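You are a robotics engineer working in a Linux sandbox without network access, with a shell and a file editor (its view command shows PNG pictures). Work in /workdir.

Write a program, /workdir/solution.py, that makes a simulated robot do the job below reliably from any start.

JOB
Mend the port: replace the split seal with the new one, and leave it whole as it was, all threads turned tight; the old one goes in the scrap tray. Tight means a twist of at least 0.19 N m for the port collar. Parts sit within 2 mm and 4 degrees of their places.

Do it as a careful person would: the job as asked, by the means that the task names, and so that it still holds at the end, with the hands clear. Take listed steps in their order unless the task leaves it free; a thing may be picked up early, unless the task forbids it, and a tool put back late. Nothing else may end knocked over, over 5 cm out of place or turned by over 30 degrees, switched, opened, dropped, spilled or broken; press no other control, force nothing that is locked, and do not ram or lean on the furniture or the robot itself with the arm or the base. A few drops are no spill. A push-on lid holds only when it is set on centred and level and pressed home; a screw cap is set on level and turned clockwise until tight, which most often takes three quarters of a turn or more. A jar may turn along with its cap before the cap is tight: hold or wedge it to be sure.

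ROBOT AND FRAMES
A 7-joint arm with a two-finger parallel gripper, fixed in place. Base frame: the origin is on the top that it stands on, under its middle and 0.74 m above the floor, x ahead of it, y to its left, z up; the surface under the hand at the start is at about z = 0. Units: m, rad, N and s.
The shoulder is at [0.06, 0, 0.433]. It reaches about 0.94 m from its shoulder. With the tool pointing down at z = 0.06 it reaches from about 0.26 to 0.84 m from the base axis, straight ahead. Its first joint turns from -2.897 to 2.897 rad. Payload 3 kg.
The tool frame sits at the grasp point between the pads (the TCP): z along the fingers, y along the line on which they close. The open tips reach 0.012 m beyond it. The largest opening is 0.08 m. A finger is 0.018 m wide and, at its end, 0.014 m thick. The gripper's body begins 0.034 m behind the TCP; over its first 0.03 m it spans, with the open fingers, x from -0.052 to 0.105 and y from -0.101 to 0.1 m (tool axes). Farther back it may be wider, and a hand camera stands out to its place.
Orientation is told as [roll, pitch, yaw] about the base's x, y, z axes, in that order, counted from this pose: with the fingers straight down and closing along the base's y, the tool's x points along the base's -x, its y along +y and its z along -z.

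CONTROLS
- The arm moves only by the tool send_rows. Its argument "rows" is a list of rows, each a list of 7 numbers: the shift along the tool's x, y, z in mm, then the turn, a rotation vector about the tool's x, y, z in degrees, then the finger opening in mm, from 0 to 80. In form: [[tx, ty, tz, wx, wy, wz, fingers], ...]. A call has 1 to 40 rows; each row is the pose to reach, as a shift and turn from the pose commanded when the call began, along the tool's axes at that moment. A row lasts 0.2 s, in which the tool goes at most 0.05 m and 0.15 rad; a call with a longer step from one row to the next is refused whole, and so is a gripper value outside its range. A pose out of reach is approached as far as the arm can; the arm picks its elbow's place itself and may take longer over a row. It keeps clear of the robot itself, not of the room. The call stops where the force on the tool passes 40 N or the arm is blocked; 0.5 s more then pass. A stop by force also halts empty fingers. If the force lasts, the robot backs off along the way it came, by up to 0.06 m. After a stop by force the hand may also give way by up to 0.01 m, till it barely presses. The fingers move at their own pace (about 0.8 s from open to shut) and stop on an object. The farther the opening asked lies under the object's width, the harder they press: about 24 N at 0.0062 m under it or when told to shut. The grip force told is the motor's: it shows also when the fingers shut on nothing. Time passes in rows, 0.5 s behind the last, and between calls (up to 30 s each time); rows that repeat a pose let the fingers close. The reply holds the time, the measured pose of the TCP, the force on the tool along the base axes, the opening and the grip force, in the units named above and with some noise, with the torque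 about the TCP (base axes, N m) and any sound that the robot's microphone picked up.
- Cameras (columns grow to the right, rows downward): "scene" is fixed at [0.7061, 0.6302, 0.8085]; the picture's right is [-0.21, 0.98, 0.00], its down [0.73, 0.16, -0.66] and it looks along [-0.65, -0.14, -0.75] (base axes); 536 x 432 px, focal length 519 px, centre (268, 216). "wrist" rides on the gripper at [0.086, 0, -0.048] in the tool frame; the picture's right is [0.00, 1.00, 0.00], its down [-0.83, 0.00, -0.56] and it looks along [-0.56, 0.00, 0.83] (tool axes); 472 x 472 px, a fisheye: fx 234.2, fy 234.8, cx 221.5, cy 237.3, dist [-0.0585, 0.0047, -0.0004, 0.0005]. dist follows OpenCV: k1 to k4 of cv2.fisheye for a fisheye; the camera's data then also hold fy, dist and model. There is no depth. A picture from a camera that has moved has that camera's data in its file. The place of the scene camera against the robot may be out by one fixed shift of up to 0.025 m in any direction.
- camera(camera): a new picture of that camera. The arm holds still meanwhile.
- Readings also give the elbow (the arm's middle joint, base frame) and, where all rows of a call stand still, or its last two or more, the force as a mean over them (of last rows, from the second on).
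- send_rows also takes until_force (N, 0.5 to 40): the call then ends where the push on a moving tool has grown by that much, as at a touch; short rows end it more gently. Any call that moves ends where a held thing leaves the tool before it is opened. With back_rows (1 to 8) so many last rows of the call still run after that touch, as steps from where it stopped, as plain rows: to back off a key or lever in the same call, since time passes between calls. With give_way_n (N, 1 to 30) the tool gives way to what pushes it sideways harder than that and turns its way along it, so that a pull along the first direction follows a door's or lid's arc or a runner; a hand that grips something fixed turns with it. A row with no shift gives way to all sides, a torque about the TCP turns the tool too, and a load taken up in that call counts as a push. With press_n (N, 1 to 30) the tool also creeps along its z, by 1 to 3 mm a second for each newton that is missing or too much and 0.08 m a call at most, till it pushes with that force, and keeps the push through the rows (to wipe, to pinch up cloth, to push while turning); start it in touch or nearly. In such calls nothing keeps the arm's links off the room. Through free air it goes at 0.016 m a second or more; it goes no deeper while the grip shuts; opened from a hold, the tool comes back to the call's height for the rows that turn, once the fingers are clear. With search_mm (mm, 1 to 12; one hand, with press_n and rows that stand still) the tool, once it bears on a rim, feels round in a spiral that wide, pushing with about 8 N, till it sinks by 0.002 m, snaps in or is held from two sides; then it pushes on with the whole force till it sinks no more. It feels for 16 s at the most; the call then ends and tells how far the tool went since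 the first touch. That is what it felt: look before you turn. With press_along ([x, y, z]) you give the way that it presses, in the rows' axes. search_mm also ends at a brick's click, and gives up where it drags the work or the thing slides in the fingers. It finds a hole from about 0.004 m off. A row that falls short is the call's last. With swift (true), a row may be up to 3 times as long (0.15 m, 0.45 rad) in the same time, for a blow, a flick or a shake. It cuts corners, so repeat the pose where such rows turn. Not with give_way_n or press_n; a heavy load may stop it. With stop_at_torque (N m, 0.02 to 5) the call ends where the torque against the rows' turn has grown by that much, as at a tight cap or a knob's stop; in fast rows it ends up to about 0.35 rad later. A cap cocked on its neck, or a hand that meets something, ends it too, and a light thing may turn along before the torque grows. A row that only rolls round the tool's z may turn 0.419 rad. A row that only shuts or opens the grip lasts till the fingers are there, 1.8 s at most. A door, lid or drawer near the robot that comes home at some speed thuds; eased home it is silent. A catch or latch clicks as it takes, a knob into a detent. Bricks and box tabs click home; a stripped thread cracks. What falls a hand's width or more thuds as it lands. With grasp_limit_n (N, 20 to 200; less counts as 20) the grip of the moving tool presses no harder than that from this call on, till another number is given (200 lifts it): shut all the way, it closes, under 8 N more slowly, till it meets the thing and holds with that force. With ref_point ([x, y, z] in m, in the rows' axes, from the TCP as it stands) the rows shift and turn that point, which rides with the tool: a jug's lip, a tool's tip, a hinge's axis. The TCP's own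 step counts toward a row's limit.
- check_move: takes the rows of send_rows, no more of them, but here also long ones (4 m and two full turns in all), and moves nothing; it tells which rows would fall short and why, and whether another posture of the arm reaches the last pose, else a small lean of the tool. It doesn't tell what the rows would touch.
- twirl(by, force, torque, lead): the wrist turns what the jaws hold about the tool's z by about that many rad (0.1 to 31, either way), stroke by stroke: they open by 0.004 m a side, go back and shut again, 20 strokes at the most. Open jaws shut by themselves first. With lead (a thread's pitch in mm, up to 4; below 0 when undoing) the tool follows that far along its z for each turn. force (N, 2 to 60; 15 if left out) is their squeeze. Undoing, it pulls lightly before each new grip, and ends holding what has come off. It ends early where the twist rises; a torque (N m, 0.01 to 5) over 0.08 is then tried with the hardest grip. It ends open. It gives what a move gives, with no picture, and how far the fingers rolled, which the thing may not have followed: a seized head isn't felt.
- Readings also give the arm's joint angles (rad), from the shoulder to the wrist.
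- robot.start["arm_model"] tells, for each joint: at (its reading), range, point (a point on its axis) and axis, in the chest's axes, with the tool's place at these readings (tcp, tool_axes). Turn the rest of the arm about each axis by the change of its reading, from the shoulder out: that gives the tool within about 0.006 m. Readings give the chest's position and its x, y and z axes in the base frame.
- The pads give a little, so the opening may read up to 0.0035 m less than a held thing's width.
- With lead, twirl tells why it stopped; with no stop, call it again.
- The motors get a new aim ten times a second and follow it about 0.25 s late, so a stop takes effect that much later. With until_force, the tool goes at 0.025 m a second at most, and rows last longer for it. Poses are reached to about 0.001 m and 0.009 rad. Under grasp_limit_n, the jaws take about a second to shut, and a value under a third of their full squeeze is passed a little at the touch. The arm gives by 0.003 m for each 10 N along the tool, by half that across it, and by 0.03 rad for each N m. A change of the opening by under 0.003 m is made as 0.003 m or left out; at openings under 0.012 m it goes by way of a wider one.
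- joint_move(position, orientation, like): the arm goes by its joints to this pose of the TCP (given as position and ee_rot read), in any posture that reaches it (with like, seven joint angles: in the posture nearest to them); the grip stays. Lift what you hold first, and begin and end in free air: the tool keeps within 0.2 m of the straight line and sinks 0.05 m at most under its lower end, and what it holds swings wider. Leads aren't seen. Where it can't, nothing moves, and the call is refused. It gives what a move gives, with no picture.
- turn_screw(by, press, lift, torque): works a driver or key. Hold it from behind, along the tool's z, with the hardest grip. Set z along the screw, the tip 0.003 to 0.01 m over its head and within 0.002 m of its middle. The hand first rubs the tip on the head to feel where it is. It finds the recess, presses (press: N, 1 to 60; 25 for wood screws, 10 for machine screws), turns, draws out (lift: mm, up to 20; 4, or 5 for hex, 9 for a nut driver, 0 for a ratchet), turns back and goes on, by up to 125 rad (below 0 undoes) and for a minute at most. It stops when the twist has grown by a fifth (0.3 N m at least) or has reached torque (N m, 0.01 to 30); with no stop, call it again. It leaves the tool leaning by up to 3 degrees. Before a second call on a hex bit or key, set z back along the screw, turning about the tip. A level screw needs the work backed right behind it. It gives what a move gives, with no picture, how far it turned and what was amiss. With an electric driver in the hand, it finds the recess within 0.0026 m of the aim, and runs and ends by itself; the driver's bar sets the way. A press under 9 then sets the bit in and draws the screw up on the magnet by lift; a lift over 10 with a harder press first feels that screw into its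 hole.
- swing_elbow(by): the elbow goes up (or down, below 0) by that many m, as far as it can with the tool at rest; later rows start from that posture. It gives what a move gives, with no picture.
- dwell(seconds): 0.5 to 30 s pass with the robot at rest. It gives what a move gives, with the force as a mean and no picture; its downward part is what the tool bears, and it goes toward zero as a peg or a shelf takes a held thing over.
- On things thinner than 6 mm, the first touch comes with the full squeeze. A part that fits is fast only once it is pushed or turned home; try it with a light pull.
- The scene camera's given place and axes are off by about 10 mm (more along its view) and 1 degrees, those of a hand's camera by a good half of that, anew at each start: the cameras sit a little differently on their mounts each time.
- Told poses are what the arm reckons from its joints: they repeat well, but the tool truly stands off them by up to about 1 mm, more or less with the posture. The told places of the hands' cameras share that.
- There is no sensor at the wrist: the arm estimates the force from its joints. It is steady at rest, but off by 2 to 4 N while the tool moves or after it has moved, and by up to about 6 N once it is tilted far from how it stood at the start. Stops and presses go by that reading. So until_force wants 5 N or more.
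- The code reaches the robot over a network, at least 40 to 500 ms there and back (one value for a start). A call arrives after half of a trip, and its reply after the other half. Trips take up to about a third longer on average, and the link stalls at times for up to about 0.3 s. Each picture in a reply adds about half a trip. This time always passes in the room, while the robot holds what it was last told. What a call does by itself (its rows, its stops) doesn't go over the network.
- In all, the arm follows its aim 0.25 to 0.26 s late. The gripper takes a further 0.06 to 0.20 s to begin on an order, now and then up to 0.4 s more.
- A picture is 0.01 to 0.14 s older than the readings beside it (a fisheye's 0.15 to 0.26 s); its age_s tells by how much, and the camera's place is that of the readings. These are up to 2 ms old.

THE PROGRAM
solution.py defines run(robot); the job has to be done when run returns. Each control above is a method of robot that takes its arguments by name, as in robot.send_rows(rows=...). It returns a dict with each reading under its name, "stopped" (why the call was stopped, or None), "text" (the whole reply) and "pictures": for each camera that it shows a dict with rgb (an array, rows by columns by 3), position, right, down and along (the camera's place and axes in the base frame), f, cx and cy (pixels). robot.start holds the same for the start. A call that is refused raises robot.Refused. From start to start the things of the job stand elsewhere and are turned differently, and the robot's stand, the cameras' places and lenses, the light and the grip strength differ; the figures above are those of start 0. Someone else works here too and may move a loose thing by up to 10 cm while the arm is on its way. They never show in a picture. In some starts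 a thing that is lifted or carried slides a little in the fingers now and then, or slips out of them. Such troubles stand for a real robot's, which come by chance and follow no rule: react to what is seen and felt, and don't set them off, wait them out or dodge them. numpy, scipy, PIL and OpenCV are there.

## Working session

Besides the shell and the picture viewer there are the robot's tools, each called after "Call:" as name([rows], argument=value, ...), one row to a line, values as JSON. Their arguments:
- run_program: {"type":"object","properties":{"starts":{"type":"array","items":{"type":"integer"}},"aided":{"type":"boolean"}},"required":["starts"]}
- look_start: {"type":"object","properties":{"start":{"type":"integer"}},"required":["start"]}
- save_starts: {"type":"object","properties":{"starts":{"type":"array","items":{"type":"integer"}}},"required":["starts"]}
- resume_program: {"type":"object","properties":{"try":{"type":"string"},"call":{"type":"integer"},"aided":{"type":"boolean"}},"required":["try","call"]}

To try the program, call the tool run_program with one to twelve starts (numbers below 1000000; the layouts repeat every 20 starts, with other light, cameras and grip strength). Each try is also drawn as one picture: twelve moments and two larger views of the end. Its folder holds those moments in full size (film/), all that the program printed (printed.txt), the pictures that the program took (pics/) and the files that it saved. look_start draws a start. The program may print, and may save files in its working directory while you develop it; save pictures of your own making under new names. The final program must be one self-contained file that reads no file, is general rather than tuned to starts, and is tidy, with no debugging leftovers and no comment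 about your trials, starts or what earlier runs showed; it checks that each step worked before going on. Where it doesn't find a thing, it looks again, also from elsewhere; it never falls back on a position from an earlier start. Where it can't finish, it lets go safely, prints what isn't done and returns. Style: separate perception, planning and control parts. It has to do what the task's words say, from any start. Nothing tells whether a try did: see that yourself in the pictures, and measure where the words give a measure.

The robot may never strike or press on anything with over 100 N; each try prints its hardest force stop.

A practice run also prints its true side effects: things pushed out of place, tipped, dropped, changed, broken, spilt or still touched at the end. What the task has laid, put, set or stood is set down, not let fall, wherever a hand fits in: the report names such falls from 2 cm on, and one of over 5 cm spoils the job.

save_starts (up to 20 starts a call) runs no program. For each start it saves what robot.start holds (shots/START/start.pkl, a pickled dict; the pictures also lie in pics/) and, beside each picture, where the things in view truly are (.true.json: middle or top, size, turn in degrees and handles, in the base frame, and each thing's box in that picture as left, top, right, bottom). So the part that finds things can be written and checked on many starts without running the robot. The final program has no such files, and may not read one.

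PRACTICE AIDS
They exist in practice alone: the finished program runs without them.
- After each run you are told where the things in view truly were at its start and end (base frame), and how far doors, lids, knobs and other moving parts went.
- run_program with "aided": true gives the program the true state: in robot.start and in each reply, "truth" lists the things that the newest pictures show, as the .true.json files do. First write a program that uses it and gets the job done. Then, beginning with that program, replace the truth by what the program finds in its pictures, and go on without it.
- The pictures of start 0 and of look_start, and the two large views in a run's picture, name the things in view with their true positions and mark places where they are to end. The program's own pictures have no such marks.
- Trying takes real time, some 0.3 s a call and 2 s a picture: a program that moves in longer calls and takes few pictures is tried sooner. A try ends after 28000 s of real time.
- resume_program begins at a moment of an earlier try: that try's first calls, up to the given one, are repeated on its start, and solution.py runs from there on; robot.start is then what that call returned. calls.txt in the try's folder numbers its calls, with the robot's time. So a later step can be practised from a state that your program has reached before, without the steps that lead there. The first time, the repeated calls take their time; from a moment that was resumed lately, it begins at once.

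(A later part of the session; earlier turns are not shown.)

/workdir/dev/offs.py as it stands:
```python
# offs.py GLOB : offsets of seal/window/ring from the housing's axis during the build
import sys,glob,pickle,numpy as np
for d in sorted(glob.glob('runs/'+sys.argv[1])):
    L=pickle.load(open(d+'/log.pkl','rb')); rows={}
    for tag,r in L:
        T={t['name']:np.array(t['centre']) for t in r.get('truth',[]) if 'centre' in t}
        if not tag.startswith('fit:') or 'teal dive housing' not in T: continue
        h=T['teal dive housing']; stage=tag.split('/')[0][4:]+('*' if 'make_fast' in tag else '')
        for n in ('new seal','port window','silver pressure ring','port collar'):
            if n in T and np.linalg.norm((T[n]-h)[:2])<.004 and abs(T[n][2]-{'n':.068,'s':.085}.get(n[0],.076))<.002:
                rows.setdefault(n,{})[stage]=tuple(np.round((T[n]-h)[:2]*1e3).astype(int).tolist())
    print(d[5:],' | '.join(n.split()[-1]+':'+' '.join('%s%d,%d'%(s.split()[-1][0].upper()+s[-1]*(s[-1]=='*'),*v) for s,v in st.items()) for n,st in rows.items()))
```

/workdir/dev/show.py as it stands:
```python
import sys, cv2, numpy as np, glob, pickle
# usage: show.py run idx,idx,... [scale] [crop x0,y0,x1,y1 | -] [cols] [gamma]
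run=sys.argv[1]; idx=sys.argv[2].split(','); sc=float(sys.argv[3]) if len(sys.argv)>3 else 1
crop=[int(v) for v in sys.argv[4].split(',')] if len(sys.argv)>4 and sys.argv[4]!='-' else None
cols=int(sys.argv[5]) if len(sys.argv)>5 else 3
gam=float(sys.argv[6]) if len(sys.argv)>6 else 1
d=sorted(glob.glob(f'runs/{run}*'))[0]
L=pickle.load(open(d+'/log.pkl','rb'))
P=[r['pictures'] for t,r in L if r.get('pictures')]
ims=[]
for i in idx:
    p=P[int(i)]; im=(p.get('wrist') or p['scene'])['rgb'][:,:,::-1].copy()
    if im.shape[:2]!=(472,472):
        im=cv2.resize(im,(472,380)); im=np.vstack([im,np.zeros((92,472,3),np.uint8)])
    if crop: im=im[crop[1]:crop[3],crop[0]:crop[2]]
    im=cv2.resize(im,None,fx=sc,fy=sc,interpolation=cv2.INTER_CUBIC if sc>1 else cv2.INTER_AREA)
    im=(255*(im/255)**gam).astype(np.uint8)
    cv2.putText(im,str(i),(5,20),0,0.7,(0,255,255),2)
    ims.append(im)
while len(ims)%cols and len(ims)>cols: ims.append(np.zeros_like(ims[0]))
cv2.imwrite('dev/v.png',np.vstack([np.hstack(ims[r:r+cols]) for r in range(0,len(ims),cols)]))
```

Call:
run_program(starts=[35,36,39,45,47,48,49,50,51,52,53,54], aided=true)

```text
start 35: the program ran to its end; ended at 832 s after 710 calls; force stops 0; side effects: none; picture: runs/035_start35/film.png
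truly, at the start (base frame, m): new seal middle [0.283, 0.154, 0.012], turned 156.0 degrees; port window middle [0.52, 0.19, 0.076], turned 0.0 degrees; silver pressure ring middle [0.52, 0.19, 0.085], turned 0.0 degrees; port collar middle [0.52, 0.19, 0.076], turned 0.0 degrees; scrap tray top [0.72, 0.165, 0.012], turned 0.0 degrees; teal dive housing middle [0.52, 0.19, 0.039], turned 0.0 degrees; housing repair board middle [0.52, 0.195, 0.008], turned 0.0 degrees
truly, at the end (base frame, m): port window middle [0.52, 0.191, 0.076], turned -60.0 degrees; silver pressure ring middle [0.52, 0.191, 0.085], turned 2.0 degrees; port collar middle [0.52, 0.19, 0.076], turned 120.0 degrees; split seal middle [0.72, 0.167, 0.016], turned -40.0 degrees; scrap tray top [0.72, 0.165, 0.012], turned 0.0 degrees; scrap tray middle [0.72, 0.165, 0.019], turned 0.0 degrees; teal dive housing middle [0.52, 0.19, 0.039], turned -1.0 degrees; housing repair board middle [0.52, 0.195, 0.008], turned 0.0 degrees; housing port leaflet middle [0.502, 0.456, 0.133], turned 4.0 degrees
Trying again: the part slipped out of the fingers.
The port is mended.
setbacks 5

start 36: the program ran to its end; ended at 964 s after 555 calls; force stops 0; side effects: none; picture: runs/035_start36/film.png
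truly, at the start (base frame, m): new seal middle [0.295, -0.361, 0.012], turned -108.0 degrees; port window middle [0.29, -0.52, 0.076], turned -90.0 degrees; silver pressure ring middle [0.29, -0.52, 0.085], turned -90.0 degrees; port collar middle [0.29, -0.52, 0.076], turned -90.0 degrees; scrap tray top [0.265, -0.72, 0.012], turned -90.0 degrees; teal dive housing middle [0.29, -0.52, 0.039], turned -90.0 degrees; housing repair board middle [0.295, -0.52, 0.008], turned -90.0 degrees; housing port leaflet middle [0.574, -0.553, 0.133], turned -90.0 degrees; scrap tray middle [0.265, -0.72, 0.019], turned -90.0 degrees
truly, at the end (base frame, m): new seal middle [0.376, -0.602, 0.012], turned 39.0 degrees; port window middle [0.246, -0.632, 0.015], turned 117.0 degrees; silver pressure ring middle [0.207, -0.618, 0.012], turned -170.0 degrees; port collar middle [0.234, -0.382, 0.026], turned -59.0 degrees; split seal middle [0.267, -0.72, 0.016], turned -5.0 degrees; scrap tray top [0.265, -0.721, 0.012], turned -90.0 degrees; teal dive housing middle [0.291, -0.519, 0.039], turned -90.0 degrees; housing repair board middle [0.295, -0.52, 0.008], turned -90.0 degrees; scrap tray middle [0.265, -0.721, 0.019], turned -90.0 degrees; housing port leaflet middle [0.574, -0.553, 0.133], turned -90.0 degrees
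Trying again: the new seal did not touch down.
Trying again: a pose was out of reach.
Trying again: a pose was out of reach.
Trying again: a pose was out of reach.
Trying again: a pose was out of reach.
Trying again: a pose was out of reach.
Trying again: a pose was out of reach.
Trying again: a pose was out of reach.
Trying again: a pose was out of reach.
Trying again: a pose was out of reach.
Trying again: a pose was out of reach.
Trying again: a pose was out of reach.
Trying again: a pose was out of reach.
Giving up: the hand cannot get free.
Trying again: a pose was out of reach.
Trying again: a pose was out of reach.
Trying again: a pose was out of reach.
Trying again: a pose was out of reach.
Trying again: a pose was out of reach.
Trying again: a pose was out of reach.
Trying again: a pose was out of reach.
Trying again: a pose was out of reach.
Trying again: a pose was out of reach.
Trying again: a pose was out of reach.
Trying again: a pose was out of reach.
Trying again: a pose was out of reach.
The hand could not withdraw: a pose was out of reach.
Not done: fit the new seal, the window and the pressure ring; screw the collar on tight.
setbacks 8

start 39: the program ran to its end; ended at 910 s after 664 calls; force stops 0; side effects: none; picture: runs/035_start39/film.png
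truly, at the start (base frame, m): new seal middle [0.28, 0.229, 0.012], turned -4.0 degrees; port window middle [0.42, 0.24, 0.076], turned 0.0 degrees; silver pressure ring middle [0.42, 0.24, 0.085], turned 0.0 degrees; port collar middle [0.42, 0.24, 0.076], turned 0.0 degrees; scrap tray top [0.375, 0.132, 0.012], turned -178.0 degrees; housing port leaflet middle [0.397, 0.512, 0.133], turned -4.0 degrees
truly, at the end (base frame, m): new seal middle [0.42, 0.24, 0.068], turned -151.0 degrees; port window middle [0.421, 0.241, 0.076], turned 44.0 degrees; silver pressure ring middle [0.421, 0.241, 0.085], turned -61.0 degrees; port collar middle [0.42, 0.24, 0.076], turned 122.0 degrees; split seal middle [0.375, 0.13, 0.016], turned -50.0 degrees; scrap tray top [0.375, 0.132, 0.012], turned -178.0 degrees; teal dive housing middle [0.42, 0.24, 0.039], turned -1.0 degrees; scrap tray middle [0.375, 0.132, 0.019], turned -178.0 degrees; housing repair board middle [0.42, 0.245, 0.008], turned 0.0 degrees; housing port leaflet middle [0.397, 0.512, 0.133], turned -4.0 degrees
The port is mended.
setbacks 4

start 45: the program ran to its end; ended at 681 s after 546 calls; force stops 0; side effects: none; picture: runs/035_start45/film.png
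truly, at the start (base frame, m): new seal middle [0.432, 0.191, 0.012], turned -47.0 degrees; port window middle [0.47, 0.29, 0.076], turned 0.0 degrees; silver pressure ring middle [0.47, 0.29, 0.085], turned 0.0 degrees; port collar middle [0.47, 0.29, 0.076], turned 0.0 degrees; scrap tray top [0.67, 0.265, 0.012], turned 0.0 degrees; teal dive housing middle [0.47, 0.29, 0.039], turned 0.0 degrees; housing repair board middle [0.47, 0.295, 0.008], turned 0.0 degrees; scrap tray middle [0.67, 0.265, 0.019], turned 0.0 degrees; housing port leaflet middle [0.391, 0.553, 0.133], turned 0.0 degrees
truly, at the end (base frame, m): port window middle [0.471, 0.29, 0.076], turned 15.0 degrees; silver pressure ring middle [0.471, 0.291, 0.085], turned -1.0 degrees; port collar middle [0.47, 0.29, 0.076], turned 107.0 degrees; split seal middle [0.67, 0.265, 0.016], turned -30.0 degrees; scrap tray top [0.67, 0.265, 0.012], turned 0.0 degrees; scrap tray middle [0.67, 0.265, 0.019], turned 0.0 degrees; teal dive housing middle [0.47, 0.29, 0.039], turned -1.0 degrees; housing repair board middle [0.47, 0.295, 0.008], turned 0.0 degrees; housing port leaflet middle [0.391, 0.553, 0.133], turned 0.0 degrees
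The port is mended.
setbacks 3

start 47: the program ran to its end; ended at 1183 s after 930 calls; force stops 0; side effects: none; picture: runs/035_start47/film.png
truly, at the start (base frame, m): new seal middle [0.233, 0.262, 0.011], turned -59.0 degrees; port window middle [0.52, 0.29, 0.076], turned 0.0 degrees; port collar middle [0.52, 0.29, 0.076], turned 0.0 degrees; scrap tray top [0.72, 0.265, 0.012], turned 0.0 degrees
truly, at the end (base frame, m): port window middle [0.52, 0.29, 0.076], turned 179.0 degrees; silver pressure ring middle [0.519, 0.29, 0.085], turned -54.0 degrees; port collar middle [0.52, 0.29, 0.076], turned 110.0 degrees; split seal middle [0.72, 0.265, 0.016], turned -178.0 degrees; scrap tray top [0.721, 0.265, 0.012], turned 0.0 degrees; scrap tray middle [0.721, 0.265, 0.019], turned 0.0 degrees; teal dive housing middle [0.52, 0.29, 0.039], turned -1.0 degrees; housing repair board middle [0.52, 0.295, 0.008], turned 0.0 degrees; housing port leaflet middle [0.598, 0.542, 0.133], turned 0.0 degrees
Trying again: the part slipped out of the fingers.
Trying again: the part slipped out of the fingers.
Trying again: the part slipped out of the fingers.
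The port is mended.
setbacks 10

start 48: the program ran to its end; ended at 816 s after 661 calls; force stops 0; side effects: none; picture: runs/035_start48/film.png
truly, at the start (base frame, m): new seal middle [0.257, 0.21, 0.012], turned -176.0 degrees; port window middle [0.52, 0.19, 0.076], turned 0.0 degrees; silver pressure ring middle [0.52, 0.19, 0.085], turned 0.0 degrees; port collar middle [0.52, 0.19, 0.076], turned 0.0 degrees; scrap tray top [0.72, 0.165, 0.012], turned 0.0 degrees; housing port leaflet middle [0.536, 0.456, 0.133], turned 2.0 degrees; teal dive housing middle [0.52, 0.19, 0.039], turned 0.0 degrees; housing repair board middle [0.52, 0.195, 0.008], turned 0.0 degrees; scrap tray middle [0.72, 0.165, 0.019], turned 0.0 degrees
truly, at the end (base frame, m): port window middle [0.521, 0.189, 0.076], turned 4.0 degrees; silver pressure ring middle [0.52, 0.189, 0.085], turned 35.0 degrees; port collar middle [0.52, 0.19, 0.076], turned 121.0 degrees; split seal middle [0.72, 0.165, 0.016], turned -158.0 degrees; scrap tray top [0.72, 0.165, 0.012], turned 0.0 degrees; scrap tray middle [0.72, 0.165, 0.019], turned 0.0 degrees; teal dive housing middle [0.52, 0.19, 0.039], turned -1.0 degrees; housing repair board middle [0.52, 0.195, 0.008], turned 0.0 degrees; housing port leaflet middle [0.536, 0.456, 0.133], turned 2.0 degrees
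The port is mended.
setbacks 5

start 49: the program ran to its end; ended at 1611 s after 1215 calls; force stops 2, the hardest at 112 N; side effects: port window broken; picture: runs/035_start49/film.png
truly, at the start (base frame, m): new seal middle [0.015, -0.253, 0.01], turned -35.0 degrees; port window middle [0.14, -0.42, 0.076], turned -90.0 degrees; silver pressure ring middle [0.14, -0.42, 0.085], turned -90.0 degrees; port collar middle [0.14, -0.42, 0.076], turned -90.0 degrees; scrap tray top [0.115, -0.62, 0.012], turned -90.0 degrees; teal dive housing middle [0.14, -0.42, 0.039], turned -90.0 degrees; housing repair board middle [0.145, -0.42, 0.008], turned -90.0 degrees; scrap tray middle [0.115, -0.62, 0.019], turned -90.0 degrees
truly, at the end (base frame, m): new seal middle [0.015, -0.253, 0.01], turned -35.0 degrees; port window middle [-9.046, 3.701, -60.74], turned 128.0 degrees; silver pressure ring middle [0.14, -0.283, 0.012], turned 115.0 degrees; port collar middle [0.233, -0.497, 0.026], turned -33.0 degrees; split seal middle [0.141, -0.421, 0.068], turned -90.0 degrees; scrap tray top [0.115, -0.62, 0.012], turned -90.0 degrees; housing port leaflet middle [0.393, -0.366, 0.133], turned -91.0 degrees; teal dive housing middle [0.141, -0.421, 0.039], turned -90.0 degrees; housing repair board middle [0.145, -0.42, 0.008], turned -90.0 degrees; scrap tray middle [0.115, -0.62, 0.019], turned -90.0 degrees
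Trying again: the fingers did not get hold of the port window.
Trying again: the arm was stopped on its way.
Trying again: the arm was stopped on its way.
Trying again: the fingers did not get hold of the port window.
Trying again: the fingers did not get hold of the port window.
Trying again: the fingers did not get hold of the port window.
Trying again: the fingers did not get hold of the port window.
Trying again: the arm was stopped on its way.
Trying again: the arm was stopped on its way.
Giving up: a step failed again and again.
Not done: take the port apart; put the split seal in the scrap tray; fit the new seal, the window and the pressure ring; screw the collar on tight.
setbacks 13

start 50: the program ran to its end; ended at 1075 s after 806 calls; force stops 0; side effects: none; picture: runs/035_start50/film.png
truly, at the start (base frame, m): new seal middle [0.009, 0.336, 0.012], turned -180.0 degrees; port window middle [0.163, 0.431, 0.076], turned 45.0 degrees; silver pressure ring middle [0.163, 0.431, 0.085], turned 45.0 degrees; port collar middle [0.163, 0.431, 0.076], turned 45.0 degrees; scrap tray top [0.322, 0.555, 0.012], turned 45.0 degrees; scrap tray middle [0.322, 0.555, 0.019], turned 45.0 degrees
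truly, at the end (base frame, m): port window middle [0.162, 0.432, 0.076], turned 40.0 degrees; silver pressure ring middle [0.162, 0.433, 0.085], turned 51.0 degrees; port collar middle [0.162, 0.431, 0.076], turned 142.0 degrees; split seal middle [0.322, 0.555, 0.016], turned 30.0 degrees; scrap tray top [0.322, 0.555, 0.012], turned 45.0 degrees; scrap tray middle [0.322, 0.555, 0.019], turned 45.0 degrees; teal dive housing middle [0.162, 0.431, 0.039], turned 44.0 degrees; housing repair board middle [0.159, 0.435, 0.008], turned 45.0 degrees; housing port leaflet middle [-0.005, 0.662, 0.133], turned 48.0 degrees
Trying again: there was no room to take the port window.
The port is mended.
setbacks 7

start 51: the program ran to its end; ended at 910 s after 715 calls; force stops 0; side effects: none; picture: runs/035_start51/film.png
truly, at the start (base frame, m): new seal middle [0.022, 0.354, 0.012], turned 18.0 degrees; port window middle [0.163, 0.573, 0.076], turned 45.0 degrees; silver pressure ring middle [0.163, 0.573, 0.085], turned 45.0 degrees; port collar middle [0.163, 0.573, 0.076], turned 45.0 degrees; scrap tray top [0.322, 0.697, 0.012], turned 45.0 degrees; teal dive housing middle [0.163, 0.573, 0.039], turned 45.0 degrees; housing port leaflet middle [-0.024, 0.745, 0.133], turned 43.0 degrees; housing repair board middle [0.159, 0.576, 0.008], turned 45.0 degrees
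truly, at the end (base frame, m): port window middle [0.164, 0.573, 0.076], turned 61.0 degrees; silver pressure ring middle [0.164, 0.573, 0.085], turned 60.0 degrees; port collar middle [0.163, 0.573, 0.076], turned 176.0 degrees; split seal middle [0.323, 0.695, 0.016], turned 8.0 degrees; scrap tray top [0.322, 0.697, 0.012], turned 45.0 degrees; scrap tray middle [0.322, 0.697, 0.019], turned 45.0 degrees; teal dive housing middle [0.163, 0.573, 0.039], turned 44.0 degrees; housing repair board middle [0.159, 0.576, 0.008], turned 45.0 degrees; housing port leaflet middle [-0.024, 0.745, 0.133], turned 43.0 degrees
The port is mended.
setbacks 3

start 52: the program ran to its end; ended at 785 s after 588 calls; force stops 0; side effects: none; picture: runs/035_start52/film.png
truly, at the start (base frame, m): new seal middle [0.306, 0.223, 0.012], turned 78.0 degrees; port window middle [0.52, 0.19, 0.076], turned 0.0 degrees; silver pressure ring middle [0.52, 0.19, 0.085], turned 0.0 degrees; port collar middle [0.52, 0.19, 0.076], turned 0.0 degrees; scrap tray top [0.72, 0.165, 0.012], turned 0.0 degrees; teal dive housing middle [0.52, 0.19, 0.039], turned 0.0 degrees; housing repair board middle [0.52, 0.195, 0.008], turned 0.0 degrees; housing port leaflet middle [0.576, 0.444, 0.133], turned -2.0 degrees; scrap tray middle [0.72, 0.165, 0.019], turned 0.0 degrees
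truly, at the end (base frame, m): port window middle [0.521, 0.19, 0.076], turned 41.0 degrees; silver pressure ring middle [0.521, 0.19, 0.085], turned -1.0 degrees; port collar middle [0.52, 0.19, 0.076], turned 121.0 degrees; split seal middle [0.721, 0.165, 0.016], turned -1.0 degrees; scrap tray top [0.721, 0.165, 0.012], turned 0.0 degrees; scrap tray middle [0.721, 0.165, 0.019], turned 0.0 degrees; teal dive housing middle [0.52, 0.19, 0.039], turned -1.0 degrees; housing repair board middle [0.52, 0.195, 0.008], turned 0.0 degrees; housing port leaflet middle [0.576, 0.444, 0.133], turned -2.0 degrees
The port is mended.
setbacks 6

start 53: the program ran to its end; ended at 1139 s after 910 calls; force stops 0; side effects: none; picture: runs/035_start53/film.png
truly, at the start (base frame, m): new seal middle [0.328, 0.164, 0.012], turned -7.0 degrees; port window middle [0.42, 0.24, 0.076], turned 0.0 degrees; silver pressure ring middle [0.42, 0.24, 0.085], turned 0.0 degrees; port collar middle [0.42, 0.24, 0.076], turned 0.0 degrees; scrap tray top [0.62, 0.215, 0.012], turned 0.0 degrees; housing port leaflet middle [0.403, 0.507, 0.133], turned -2.0 degrees; teal dive housing middle [0.42, 0.24, 0.039], turned 0.0 degrees; housing repair board middle [0.42, 0.245, 0.008], turned 0.0 degrees
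truly, at the end (base frame, m): port window middle [0.421, 0.24, 0.076], turned 105.0 degrees; silver pressure ring middle [0.421, 0.24, 0.085], turned -1.0 degrees; port collar middle [0.42, 0.24, 0.076], turned 158.0 degrees; split seal middle [0.62, 0.215, 0.016], turned 122.0 degrees; scrap tray top [0.62, 0.215, 0.012], turned 0.0 degrees; scrap tray middle [0.62, 0.215, 0.019], turned 0.0 degrees; teal dive housing middle [0.42, 0.24, 0.039], turned -1.0 degrees; housing repair board middle [0.42, 0.245, 0.008], turned 0.0 degrees; housing port leaflet middle [0.403, 0.507, 0.133], turned -2.0 degrees
Trying again: the fingers met something on their way to the split seal.
The port is mended.
setbacks 8

start 54: the program ran to its end; ended at 835 s after 668 calls; force stops 0; side effects: none; picture: runs/035_start54/film.png
truly, at the start (base frame, m): new seal middle [0.302, 0.179, 0.012], turned 61.0 degrees; port window middle [0.52, 0.29, 0.076], turned 0.0 degrees; silver pressure ring middle [0.52, 0.29, 0.085], turned 0.0 degrees; port collar middle [0.52, 0.29, 0.076], turned 0.0 degrees; scrap tray top [0.72, 0.265, 0.012], turned 0.0 degrees
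truly, at the end (base frame, m): port window middle [0.521, 0.29, 0.076], turned 179.0 degrees; silver pressure ring middle [0.521, 0.29, 0.085], turned 28.0 degrees; port collar middle [0.52, 0.29, 0.076], turned 108.0 degrees; split seal middle [0.72, 0.266, 0.016], turned -10.0 degrees; scrap tray top [0.721, 0.265, 0.012], turned 0.0 degrees; teal dive housing middle [0.52, 0.29, 0.039], turned -1.0 degrees; scrap tray middle [0.721, 0.265, 0.019], turned 0.0 degrees; housing repair board middle [0.52, 0.295, 0.008], turned 0.0 degrees; housing port leaflet middle [0.586, 0.538, 0.133], turned 0.0 degrees
Trying again: the part slipped out of the fingers.
The port is mended.
setbacks 6
```

```bash
cd /workdir; grep -v -e fit_loose -e fit_level -e came_along runs/035_start49/trace.txt | sed -E 's/ +/ /g' | cut -c1-170 | grep -n '' | sed -n '30,150p'
```

```text
30: note provoked pressure ring
31:[c153 p21] get_free -> True 
32: [c157 p22] inspect pressure ring -> None | T [ 79. -430. 12.] t180
33: [c164 p24] inspect pressure ring -> None | T [ 71. -511. 12.] t180
34: [c172 p26] inspect pressure ring -> None | T [ 71. -511. 12.] t180
35: [c177 p27] inspect pressure ring -> None | T [ 71. -511. 12.] t180
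36: [c182 p28] inspect pressure ring -> None | T [ 71. -511. 12.] t180
37: [c182 p28] search pressure ring -> None | T [ 71. -511. 12.] t180
38: [c196 p31] inspect pressure ring -> [ 70.7 -515.8 12. ] t0.0 | T [ 71. -511. 12.] t180
39: [c196 p31] search pressure ring -> [ 70.7 -515.8 12. ] t0.0 | T [ 71. -511. 12.] t180
40: [c196 p31] find pressure ring -> [ 70.7 -515.8 12. ] t0.0 | T [ 71. -511. 12.] t180
41:[c196 p31] lay_aside pressure ring -> True | T [ 71. -511. 12.] t180
42: [c204 p33] inspect port window -> [ 140.4 -421.1 76.5] t0.0 | T [ 141. -420. 77.] t0
43: [c204 p33] find port window -> [ 140.4 -421.1 76.5] t0.0 | T [ 141. -420. 77.] t0
44: [c204 p33] plan_grasp port window -> [ 140.4 -421.1 85.8] y0.26 l0 o55 | T [ 141. -420. 77.] t0
45: [c207 p33] feel -> 0.0000 
46: [c209 p33] take port window -> None | T [ 141. -421. 92.] t0
47: [c209 p33] plan_set_aside -> [ 65.2 -320.8 24.7] y0.00 l0 
48: DROP port window from [ 75.2 -338.5 110.2]
49: ! 212 None ['heard: crash'] [ 65.5 -321.3 110.7]
50: [c212 p33] lay -> EXC Slipped('provoked port window') 
51:[c212 p33] lay_aside port window -> EXC Slipped('provoked port window') | T [ -9046. 3701. -60740.] t88
52: note provoked port window
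53:[c213 p33] get_free -> True 
54: [c217 p34] inspect port window -> None | T [ -9046. 3701. -60740.] t88
55: [c225 p36] inspect port window -> None | T [ -9046. 3701. -60740.] t88
56: [c234 p38] inspect port window -> None | T [ -9046. 3701. -60740.] t88
57: [c243 p40] inspect port window -> [ 120.4 -370.9 28.5] t87.6 | T [ -9046. 3701. -60740.] t88
58: [c243 p40] search port window -> [ 120.4 -370.9 28.5] t87.6 | T [ -9046. 3701. -60740.] t88
59: [c243 p40] find port window -> [ 120.4 -370.9 28.5] t87.6 | T [ -9046. 3701. -60740.] t88
60: [c243 p40] plan_grasp port window -> None | T [ -9046. 3701. -60740.] t88
61: [c243 p40] plan_grasp port collar -> [ 139.6 -296.8 35.3] y-1.57 l0 o66 | T [ 140. -296. 26.] t0
62: [c252 p42] inspect port collar -> [ 139.6 -296.8 25.5] t0.0 | T [ 140. -296. 26.] t0
63: [c252 p42] find port collar -> [ 139.6 -296.8 25.5] t0.0 | T [ 140. -296. 26.] t0
64: [c252 p42] plan_grasp port collar -> [ 139.6 -296.8 35.3] y-1.57 l0 o66 | T [ 140. -296. 26.] t0
65: [c257 p42] feel -> 0.0000 
66: [c259 p42] take port collar -> None | T [ 140. -296. 40.] t0
67: [c259 p42] plan_set_aside -> [ 140.1 -521. 35.1] y1.31 l0 
68: DROP port collar from [ 145.3 -445.7 129.2]
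69: [c262 p42] lay -> EXC Slipped('provoked port collar') 
70: [c262 p42] take port window -> EXC Slipped('provoked port collar') | T [ -9046. 3701. -60740.] t88
71:[c262 p42] lay_aside port window -> EXC Slipped('provoked port collar') | T [ -9046. 3701. -60740.] t88
72: note provoked port collar
73:[c263 p42] get_free -> True 
74: [c277 p44] inspect port window -> None | T [ -9046. 3701. -60740.] t88
75: [c293 p46] inspect port window -> None | T [ -9046. 3701. -60740.] t88
76: [c297 p47] inspect port window -> None | T [ -9046. 3701. -60740.] t88
77: [c304 p49] inspect port window -> None | T [ -9046. 3701. -60740.] t88
78: [c308 p50] inspect port window -> None | T [ -9046. 3701. -60740.] t88
79: [c308 p50] search port window -> None | T [ -9046. 3701. -60740.] t88
80: [c322 p53] inspect port window -> None | T [ -9046. 3701. -60740.] t88
81: [c330 p55] inspect port window -> None | T [ -9046. 3701. -60740.] t88
82: [c342 p57] inspect port window -> None | T [ -9046. 3701. -60740.] t88
83: [c351 p59] inspect port window -> [ 139.2 -420.6 45.3] t34.0 | T [ -9046. 3701. -60740.] t88
84: [c351 p59] search port window -> [ 139.2 -420.6 45.3] t34.0 | T [ -9046. 3701. -60740.] t88
85: [c351 p59] find port window -> [ 139.2 -420.6 45.3] t34.0 | T [ -9046. 3701. -60740.] t88
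86: [c351 p59] plan_grasp port window -> None | T [ -9046. 3701. -60740.] t88
87: [c351 p59] plan_grasp pressure ring -> [ 70.7 -515.8 21.6] y-0.00 l0 o55 | T [ 71. -511. 12.] t180
88: [c360 p61] inspect pressure ring -> [ 70.7 -512.2 12. ] t0.0 | T [ 71. -511. 12.] t180
89: [c360 p61] find pressure ring -> [ 70.7 -512.2 12. ] t0.0 | T [ 71. -511. 12.] t180
90: [c360 p61] plan_grasp pressure ring -> [ 70.7 -512.2 21.6] y-0.00 l0 o55 | T [ 71. -511. 12.] t180
91: [c366 p61] feel -> 0.0000 
92: [c368 p61] take pressure ring -> None | T [ 70. -512. 27.] t180
93: [c368 p61] plan_set_aside -> [ 140.1 -283.3 22.1] y-0.79 l0 
94: DROP pressure ring from [ 140.1 -283.3 40.8]
95: [c372 p61] lay -> EXC Slipped('provoked pressure ring') 
96: [c372 p61] take port window -> EXC Slipped('provoked pressure ring') | T [ -9046. 3701. -60740.] t88
97:[c372 p61] lay_aside port window -> EXC Slipped('provoked pressure ring') | T [ -9046. 3701. -60740.] t88
98: note provoked pressure ring
99:[c373 p61] get_free -> True 
100: [c377 p62] inspect port window -> None | T [ -9046. 3701. -60740.] t88
101: [c384 p64] inspect port window -> None | T [ -9046. 3701. -60740.] t88
102: [c392 p66] inspect port window -> None | T [ -9046. 3701. -60740.] t88
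103: [c400 p68] inspect port window -> None | T [ -9046. 3701. -60740.] t88
104: [c409 p70] inspect port window -> None | T [ -9046. 3701. -60740.] t88
105: [c409 p70] search port window -> None | T [ -9046. 3701. -60740.] t88
106: [c422 p73] inspect port window -> None | T [ -9046. 3701. -60740.] t88
107: [c434 p75] inspect port window -> [ 219.9 -485. 44. ] t13.5 | T [ -9046. 3701. -60740.] t88
108: [c434 p75] search port window -> [ 219.9 -485. 44. ] t13.5 | T [ -9046. 3701. -60740.] t88
109: [c434 p75] find port window -> [ 219.9 -485. 44. ] t13.5 | T [ -9046. 3701. -60740.] t88
110: [c434 p75] plan_grasp port window -> [ 221. -486.9 53.1] y-0.49 l13 o55 | T [ -9046. 3701. -60740.] t88
111: [c446 p75] feel -> 0.0000 
112: [c447 p75] take port window -> EXC Setback('the fingers did not get hold of the port window') | T [ -9046. 3701. -60740.] t88
113:[c447 p75] lay_aside port window -> EXC Setback('the fingers did not get hold of the port window') | T [ -9046. 3701. -60740.] t88
114:Trying again: the fingers did not get hold of the port window.
115:[c449 p75] get_free -> True 
116: [c462 p77] inspect port window -> None | T [ -9046. 3701. -60740.] t88
117: [c489 p79] inspect port window -> None | T [ -9046. 3701. -60740.] t88
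118: [c509 p81] inspect port window -> None | T [ -9046. 3701. -60740.] t88
119: [c527 p83] inspect port window -> None | T [ -9046. 3701. -60740.] t88
120: [c545 p85] inspect port window -> None | T [ -9046. 3701. -60740.] t88
121: [c545 p85] search port window -> None | T [ -9046. 3701. -60740.] t88
122: [c559 p88] inspect port window -> None | T [ -9046. 3701. -60740.] t88
123: ! 561 stopped in row 8: the arm was blocked; the commanded pose is now the measured one [] [ 488.9 -257.3 309. ]
124: [c562 p88] search port window -> EXC Snagged('the arm was stopped on its way') | T [ -9046. 3701. -60740.] t88
125: [c562 p88] find port window -> EXC Snagged('the arm was stopped on its way') | T [ -9046. 3701. -60740.] t88
126:[c562 p88] lay_aside port window -> EXC Snagged('the arm was stopped on its way') | T [ -9046. 3701. -60740.] t88
127:Trying again: the arm was stopped on its way.
128:[c563 p88] get_free -> True 
129: [c573 p90] inspect port window -> None | T [ -9046. 3701. -60740.] t88
130: [c581 p92] inspect port window -> None | T [ -9046. 3701. -60740.] t88
131: [c589 p94] inspect port window -> None | T [ -9046. 3701. -60740.] t88
132: [c600 p96] inspect port window -> None | T [ -9046. 3701. -60740.] t88
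133: [c609 p97] inspect port window -> None | T [ -9046. 3701. -60740.] t88
134: [c609 p97] search port window -> None | T [ -9046. 3701. -60740.] t88
135: [c652 p100] inspect port window -> None | T [ -9046. 3701. -60740.] t88
136: [c660 p101] inspect port window -> None | T [ -9046. 3701. -60740.] t88
137: [c669 p103] inspect port window -> None | T [ -9046. 3701. -60740.] t88
138: [c679 p105] inspect port window -> None | T [ -9046. 3701. -60740.] t88
139: [c679 p105] search port window -> None | T [ -9046. 3701. -60740.] t88
140: [c698 p108] inspect port window -> None | T [ -9046. 3701. -60740.] t88
141: ! 700 stopped in row 14: the arm was blocked (forearm on something outside); the commanded pose is now the measured one [] [ 467.7 -368.7 309. ]
142: [c701 p108] search port window -> EXC Snagged('the arm was stopped on its way') | T [ -9046. 3701. -60740.] t88
143: [c701 p108] find port window -> EXC Snagged('the arm was stopped on its way') | T [ -9046. 3701. -60740.] t88
144:[c701 p108] lay_aside port window -> EXC Snagged('the arm was stopped on its way') | T [ -9046. 3701. -60740.] t88
145:Trying again: the arm was stopped on its way.
146:[c702 p108] get_free -> True 
147: [c717 p110] inspect port window -> None | T [ -9046. 3701. -60740.] t88
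148: [c725 p112] inspect port window -> None | T [ -9046. 3701. -60740.] t88
149: [c735 p114] inspect port window -> None | T [ -9046. 3701. -60740.] t88
150: [c743 p116] inspect port window -> None | T [ -9046. 3701. -60740.] t88
```

```bash
cd /workdir && python3 dev/offs.py '035_*'
```

```text
035_start35 seal:S*1,0 W1,0 W*1,0 R1,0 R*0,0 C0,0 C*0,0 | window:W1,0 W*1,0 R1,0 R*0,0 C0,0 C*0,1 | ring:R1,0 R*0,0 C0,0 C*0,1 | collar:C*0,0
035_start36 
035_start39 seal:S*0,0 W0,0 W*0,0 R0,0 R*0,0 C0,0 C*0,0 | window:W1,0 W*1,0 R1,0 R*0,0 C0,0 C*1,1 | ring:R1,1 R*1,0 C1,0 C*1,1 | collar:C*0,0
035_start45 seal:S*0,1 W0,1 W*0,1 R0,1 R*0,0 C0,0 C*1,0 | window:W0,1 W*0,1 R0,1 R*0,0 C1,1 C*1,0 | ring:R0,1 R*1,1 C1,1 C*1,1 | collar:C*0,0
035_start47 seal:S*0,0 W0,0 W*0,0 R0,0 R*0,0 C1,0 C*0,0 | window:W0,0 W*0,0 R0,0 R*0,0 C1,0 C*0,0 | ring:R0,1 R*0,0 C0,0 C*-1,0 | collar:C*0,0
035_start48 seal:S*1,0 W1,0 W*1,0 R1,0 R*0,0 C1,-1 C*1,0 | window:W1,-1 W*1,-1 R1,-1 R*0,-1 C1,-1 C*1,-1 | ring:R2,-1 R*1,0 C0,0 C*0,-1 | collar:C*0,0
035_start49 
035_start50 seal:S*0,1 W0,1 W*0,1 R0,1 R*0,1 C0,0 C*1,1 | window:W0,0 W*0,0 R0,0 R*0,1 C0,1 C*0,1 | ring:R0,1 R*1,1 C0,1 C*0,2 | collar:C*0,0
035_start51 seal:S*0,0 W0,0 W*0,0 R0,0 R*1,0 C1,0 C*0,0 | window:W0,1 W*0,1 R0,1 R*1,0 C1,0 C*1,0 | ring:R1,1 R*1,1 C1,0 C*1,0 | collar:C*0,0
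035_start52 seal:S*0,0 W0,0 W*0,0 R0,0 R*0,0 C1,0 C*1,0 | window:W1,-1 W*1,-1 R1,0 R*0,0 C1,1 C*1,0 | ring:R1,-1 R*1,0 C2,1 C*1,0 | collar:C*0,0
035_start53 seal:S*1,0 W1,0 W*0,0 R0,0 R*1,0 C1,0 C*1,0 | window:W1,0 W*0,0 R0,0 R*1,0 C0,0 C*1,0 | ring:R1,1 R*2,0 C0,0 C*1,0 | collar:C*0,0
035_start54 seal:S*0,1 W0,0 W*0,0 R0,0 R*0,0 C0,0 C*1,0 | window:W1,0 W*1,0 R1,0 R*1,0 C1,0 C*1,0 | ring:R1,0 R*1,1 C1,1 C*1,0 | collar:C*0,0
```

```bash
cd /workdir && cat runs/*/trace.txt | grep -o "heard: [^']*" | sort | uniq -c; grep -A1 -h "DROP port window" runs/*/trace.txt | grep -v '^--' | sed -E 's/ +/ /g' | cut -c1-90 | paste - - | cut -c1-150; grep -h -B0 "left the tool" runs/*/trace.txt | sed -E 's/ +/ /g' | sed -E 's/stopped.*(\[.*\] \[)/\1/' | cut -c1-100 | head -40
```

```text
      1 heard: crash
     29 heard: thud
 DROP port window from [ 97.3 556.7 110.3]	 [c173 p24] lay -> EXC Slipped('provoked port window') 
 DROP port window from [419.2 263.8 128. ]	 [c317 p48] tops_the_port new seal -> EXC Slipped('provoked port window') | T [520. 190. 6
 DROP port window from [409.6 260.9 128. ]	 [c387 p57] tops_the_port new seal -> EXC Slipped('provoked port window') | T [520. 190. 6
 DROP port window from [521.6 281.6 128.3]	 [c376 p59] put_on_port new seal -> EXC Slipped('provoked port window') | T [520. 239. 68.
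 DROP port window from [421.6 215.4 106. ]	 [c461 p72] tops_the_port new seal -> EXC Slipped('provoked port window') | T [521. 290. 6
 DROP port window from [519.9 211.6 127.9]	 [c396 p63] put_on_port new seal -> EXC Slipped('provoked port window') | T [520. 191. 68.
 DROP port window from [420.2 115.9 83.8]	 [c352 p56] tops_the_port new seal -> EXC Slipped('provoked port window') | T [521. 190. 6
 DROP port window from [507.2 164.8 44. ]	 [c615 p88] lay -> EXC Slipped('provoked port window') 
 DROP port window from [521.3 288.2 127.7]	 [c494 p71] put_on_port new seal -> EXC Slipped('provoked port window') | T [522. 289. 68.
 DROP port window from [222.8 634.1 128. ]	 [c459 p68] tops_the_port new seal -> EXC Slipped('provoked port window') | T [163. 574. 6
 DROP port window from [ 40.8 390.4 47.1]	 [c341 p52] lay -> EXC Slipped('provoked port window') 
 DROP port window from [143.2 482.7 127.9]	 [c411 p58] put_on_port new seal -> EXC Slipped('provoked port window') | T [128. 467. 68.
 DROP port window from [582.5 165.4 44.4]	 [c210 p27] lay -> EXC Slipped('provoked port window') 
 DROP port window from [440.6 236.4 127.6]	 [c427 p65] put_on_port new seal -> EXC Slipped('provoked port window') | T [420. 240. 68.
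 DROP port window from [288.4 586.4 128. ]	 [c1099 p183] tops_the_port new seal -> EXC Slipped('provoked port window') | T [164. 573.
 DROP port window from [150.7 627.7 128. ]	 [c1118 p185] tops_the_port new seal -> EXC Slipped('provoked port window') | T [164. 573.
 DROP port window from [420.4 -21.1 127.8]	 [c482 p66] put_on_port new seal -> EXC Slipped('provoked port window') | T [423. 71. 16.]
 DROP port window from [419.6 214.9 44.2]	 [c237 p30] lay -> EXC Slipped('provoked port window') 
 DROP port window from [ 296.6 -563.9 102.4]	 [c471 p67] lay -> EXC Slipped('provoked port window') 
 DROP port window from [570.4 289.3 128. ]	 [c302 p47] tops_the_port new seal -> EXC Slipped('provoked port window') | T [471. 290. 6
 DROP port window from [570.9 290.6 106. ]	 [c319 p49] tops_the_port new seal -> EXC Slipped('provoked port window') | T [471. 290. 6
 DROP port window from [619.9 189.4 44.5]	 [c182 p27] lay -> EXC Slipped('provoked port window') 
 DROP port window from [ 75.2 -338.5 110.2]	 ! 212 None ['heard: crash'] [ 65.5 -321.3 110.7]
 DROP port window from [287.5 444.3 44.4]	 [c202 p25] lay -> EXC Slipped('provoked port window') 
 DROP port window from [133.7 463.7 127.7]	 [c419 p53] put_on_port new seal -> EXC Slipped('provoked port window') | T [162. 433. 68.
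 DROP port window from [619.2 289.4 110.2]	 [c196 p26] lay -> EXC Slipped('provoked port window') 
 ! 176 [] [162.2 431.8 101.1]
--
 ! 223 [] [708.8 153.9 120.7]
--
 ! 335 [] [446.8 89.8 39.6]
--
 ! 177 [] [ 290.8 -586.4 100.4]
--
 ! 213 [] [145.4 567.1 119.8]
--
 ! 178 [] [632.6 314.5 111.1]
--
 ! 303 [] [308.7 250. 120.9]
--
 ! 299 [] [529.6 274.5 95.1]
--
 ! 777 [] [404.6 315.2 76.9]
--
 ! 250 [] [363.2 144.6 33.9]
--
 ! 270 [] [363.4 144.3 42.2]
--
 ! 143 [] [131.3 535.7 113.5]
--
 ! 215 [] [150.8 561.7 86.9]
--
 ! 997 [] [103.5 551.3 121.2]
--
 ! 101 [] [403.2 -7.4 129.8]
--
 ! 343 [] [463. 68.1 120.8]
--
 ! 959 [] [627.1 275. 43.1]
--
 ! 988 [] [502.9 206.4 30.7]
--
 ! 260 [] [714.4 208.1 120.8]
--
 ! 191 [] [616.5 290. 111.1]
--
```

```bash
cd /workdir && python3 dev/show.py 035_start49 22,23,24,28,29,30,31,34 0.8 - 4 0.7; grep -n -e fit_loose -e inspect runs/035_start49/trace.txt | sed -E 's/ +/ /g' | cut -c1-110 | awk '/p2[2-9]\]|p3[01]\]/' | head -60
```

```text
52: [c157 p22] fit_loose pressure ring -> [ 99.2 -383.8 14.4] t87.9 e0.53 c0.44 | T [ 79. -430. 12.] t180
53: [c157 p22] inspect pressure ring -> None | T [ 79. -430. 12.] t180
54: [c157 p22] fit_loose pressure ring -> [ 78.2 -432.4 8.1] t4.5 e0.67 c1.00 | T [ 79. -430. 12.] t180
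55: [c157 p22] fit_loose pressure ring -> [ 134.1 -408.1 85.9] t117.2 e0.32 c0.42 | T [ 79. -430. 12.] t180
56: [c157 p22] fit_loose pressure ring -> [ 154. -437.3 61.5] t2.3 e0.41 c0.25 | T [ 79. -430. 12.] t180
57: [c157 p22] fit_loose pressure ring -> [ 90.6 -392.7 5.6] t88.8 e0.31 c1.00 | T [ 79. -430. 12.] t180
58: [c160 p23] fit_loose pressure ring -> [ 78.9 -430.9 9.5] t14.1 e0.70 c1.00 | T [ 79. -430. 12.] t180
59: [c164 p24] fit_loose pressure ring -> [ 78.4 -432.1 17.4] t136.3 e0.30 c0.94 | T [ 71. -511. 12.] t180
60: [c164 p24] inspect pressure ring -> None | T [ 71. -511. 12.] t180
61: [c168 p25] fit_loose pressure ring -> [ 99.2 -392.8 18.3] t89.2 e0.52 c0.77 | T [ 71. -511. 12.] t180
62: [c172 p26] fit_loose pressure ring -> [ 101.2 -396.9 -13.2] t92.8 e0.08 c0.79 | T [ 71. -511. 12.] t180
63: [c172 p26] inspect pressure ring -> None | T [ 71. -511. 12.] t180
64: [c177 p27] fit_loose pressure ring -> [ 140.6 -421.2 77.3] t2.1 e0.78 c0.00 | T [ 71. -511. 12.] t180
65: [c177 p27] inspect pressure ring -> None | T [ 71. -511. 12.] t180
66: [c182 p28] fit_loose pressure ring -> [ 140.7 -421.7 65.4] t15.6 e0.37 c0.12 | T [ 71. -511. 12.] t180
67: [c182 p28] inspect pressure ring -> None | T [ 71. -511. 12.] t180
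69: [c187 p29] fit_loose pressure ring -> [ 66.9 -531.1 -20.8] t11.1 e0.50 c0.94 | T [ 71. -511. 12.] t180
70: [c187 p29] fit_loose pressure ring -> [ 18.7 -254.3 3.3] t153.4 e0.47 c0.33 | T [ 71. -511. 12.] t180
71: [c187 p29] fit_loose pressure ring -> [ 147.8 -325.2 5.9] t87.0 e0.48 c0.67 | T [ 71. -511. 12.] t180
72: [c187 p29] fit_loose pressure ring -> [ 137.4 -154. 20.7] t134.3 e0.46 c0.73 | T [ 71. -511. 12.] t180
73: [c192 p30] fit_loose pressure ring -> [ 74.4 -512.6 -25.5] t10.7 e0.52 c0.85 | T [ 71. -511. 12.] t180
74: [c196 p31] fit_loose pressure ring -> [ 71.2 -516.6 -2.6] t145.7 e0.33 c0.71 | T [ 71. -511. 12.] t180
75: [c196 p31] inspect pressure ring -> [ 70.7 -515.8 12. ] t0.0 | T [ 71. -511. 12.] t180
```

View /workdir/dev/v.png

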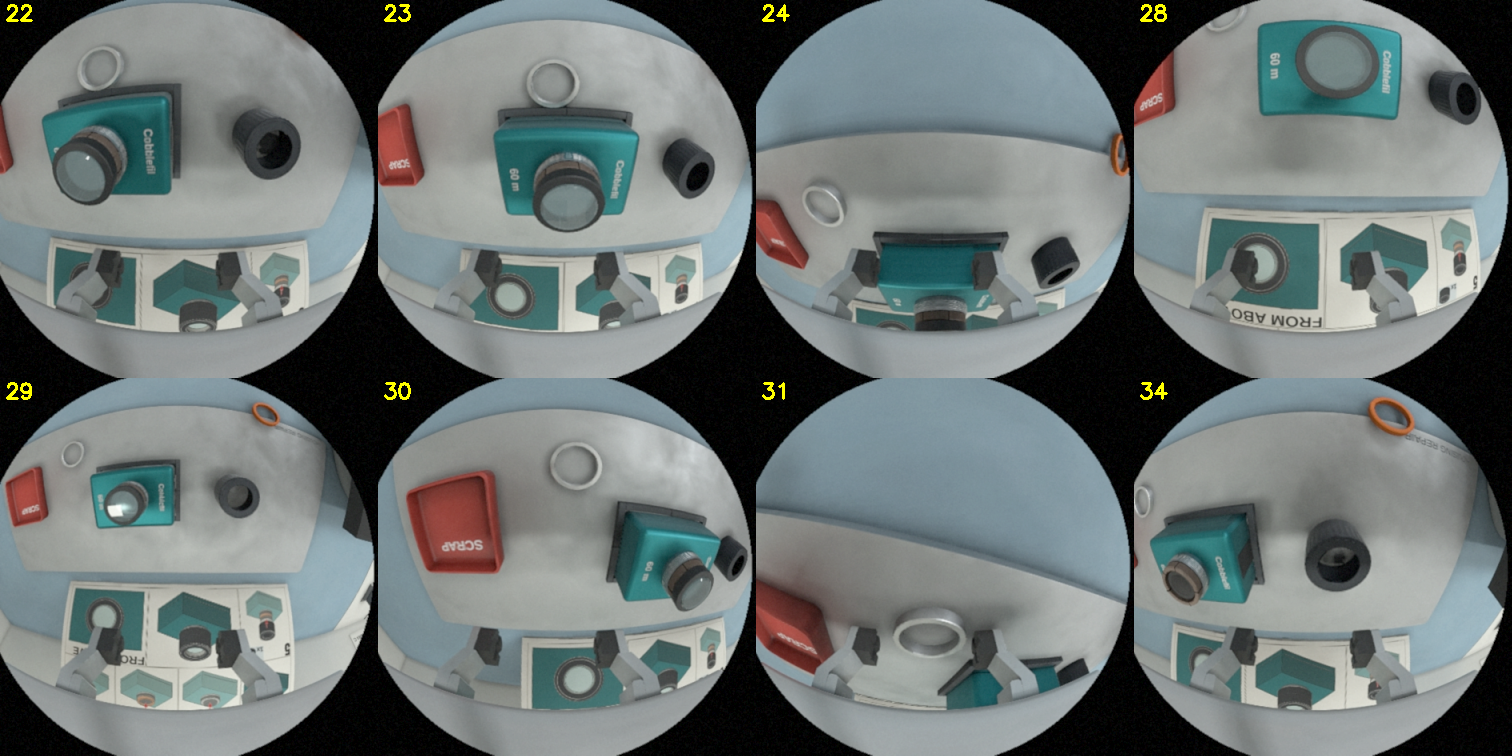

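```bash
cd /workdir && cat dev/lands.py; python3 dev/lands.py '03[145]_*' | grep -i window | cut -c1-150
```

```text
import sys,glob,re
for d in sorted(glob.glob('runs/'+sys.argv[1])):
    L=open(d+'/trace.txt').read().split('\n')
    for i,l in enumerate(L):
        if 'DROP' in l or 'left the tool' in l:
            nxt=next((m for m in L[i:] if re.search(r'\] find ',m)),'')
            print(d[5:],l.strip()[:55] if 'DROP' in l else 'REAL '+l[-24:],'=>',nxt.strip()[:120])
031_start20 DROP port window from [ 97.3 556.7 110.3] => [c188 p27] find port window -> [ 73.2 605.5  15.5] t0.0 | T [ 73. 606.  15.] t180
031_start23 DROP port window from [419.2 263.8 128. ] => [c348 p53] find port window -> [392.1 186.3  33.9] t9.3 | T [367. 255.  15.] t0
031_start23 DROP port window from [409.6 260.9 128. ] => [c408 p60] find port window -> [354.4 244.   15.5] t0.0 | T [354. 245.  15.] t0
031_start26 REAL e [] [632.6 314.5 111.1] => [c188 p27] find port window -> [624.  312.9  15.5] t0.0 | T [624. 313.  15.] t0
031_start26 DROP port window from [521.6 281.6 128.3] => [c397 p63] find port window -> [519.5 307.4  15.5] t0.0 | T [520. 307.  15.] t0
031_start27 DROP port window from [421.6 215.4 106. ] => [c476 p74] find port window -> [422.2 215.8  15.5] t0.0 | T [421. 215.  15.] t0
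031_start28 DROP port window from [519.9 211.6 127.9] => [c415 p67] find port window -> [527.3 274.2  15.5] t0.0 | T [529. 274.  15.] t180
034_start32 DROP port window from [420.2 115.9  83.8] => [c361 p58] find port window -> [419.5 115.4  15.5] t0.0 | T [419. 115.  15.] t0
034_start33 DROP port window from [507.2 164.8  44. ] => [c625 p90] find port window -> [503.5 164.   15.5] t0.0 | T [504. 164.  15.] t0
034_start34 DROP port window from [521.3 288.2 127.7] => [c513 p75] find port window -> [618.4 276.7  15.5] t0.0 | T [607. 289. 118.] t0
034_start37 DROP port window from [222.8 634.1 128. ] => [c472 p71] find port window -> [243.  608.   15.5] t0.0 | T [243. 607.  15.] t180
034_start38 DROP port window from [ 40.8 390.4  47.1] => [c373 p55] find port window -> [ 79.8 376.4  15.5] t0.0 | T [ 79. 376.  15.] t0
034_start38 DROP port window from [143.2 482.7 127.9] => [c460 p68] find port window -> [245.9 548.5  25.3] t48.5 | T [245. 549.  25.] t47
034_start39 DROP port window from [582.5 165.4  44.4] => [c219 p29] find port window -> [582.7 164.3  15.5] t0.0 | T [582. 164.  15.] t0
034_start39 DROP port window from [440.6 236.4 127.6] => [c448 p69] find port window -> [501.5 224.2  15.5] t0.0 | T [501. 224.  15.] t180
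034_start40 DROP port window from [288.4 586.4 128. ] => [c1109 p185] find port window -> [288.8 587.4  15.5] t0.0 | T [288. 587.  15.] t0
034_start40 DROP port window from [150.7 627.7 128. ] => [c1146 p191] find port window -> [198.8 648.3  15.5] t0.0 | T [198. 648.  15.] t0
034_start42 DROP port window from [420.4 -21.1 127.8] => [c502 p68] find port window -> [416.7 -17.4  79.5] t0.5 | T [405. 105.  15.] t0
034_start47 DROP port window from [419.6 214.9  44.2] => [c246 p32] find port window -> [410.8 216.   15.5] t0.0 | T [411. 216.  15.] t0
035_start36 DROP port window from [ 296.6 -563.9  102.4] => [c483 p70] find new seal -> [ 370.7 -619.2   29.1] t89.8 | T [ 370. -620.   28.] t90
035_start45 DROP port window from [570.4 289.3 128. ] => [c312 p49] find port window -> [571.  290.5  15.5] t0.0 | T [571. 291.  15.] t0
035_start45 DROP port window from [570.9 290.6 106. ] => [c329 p51] find port window -> [570.6 289.2  15.5] t0.0 | T [571. 289.  15.] t0
035_start47 REAL e [] [616.5 290.  111.1] => [c220 p34] find port window -> [519.6 289.7  49.9] t23.9 | T [652. 361.  15.] t180
035_start47 DROP pressure ring from [407.  215.3  40.4] => [c251 p39] find port window -> [650.8 360.9  15.5] t0.0 | T [652. 361.  15.] t180
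035_start48 DROP port window from [619.9 189.4  44.5] => [c191 p29] find port window -> [620.2 188.6  15.5] t0.0 | T [620. 189.  15.] t0
035_start49 DROP port window from [  75.2 -338.5  110.2] => [c243 p40] find port window -> [ 120.4 -370.9   28.5] t87.6 | T [ -9046.   3701. -60740.] 
035_start49 DROP port collar from [ 145.3 -445.7  129.2] => [c351 p59] find port window -> [ 139.2 -420.6   45.3] t34.0 | T [ -9046.   3701. -60740.] 
035_start49 DROP pressure ring from [ 140.1 -283.3   40.8] => [c434 p75] find port window -> [ 219.9 -485.    44. ] t13.5 | T [ -9046.   3701. -60740.
035_start50 DROP port window from [287.5 444.3  44.4] => [c212 p27] find port window -> [292.  428.6  15.5] t0.0 | T [292. 428.  15.] t0
035_start50 DROP port window from [133.7 463.7 127.7] => [c477 p62] find port window -> [160.7 430.1  52.6] t28.0 | T [151. 530.  15.] t0
035_start54 DROP port window from [619.2 289.4 110.2] => [c205 p28] find port window -> [606.5 290.8  15.5] t0.0 | T [608. 291.  15.] t180
```

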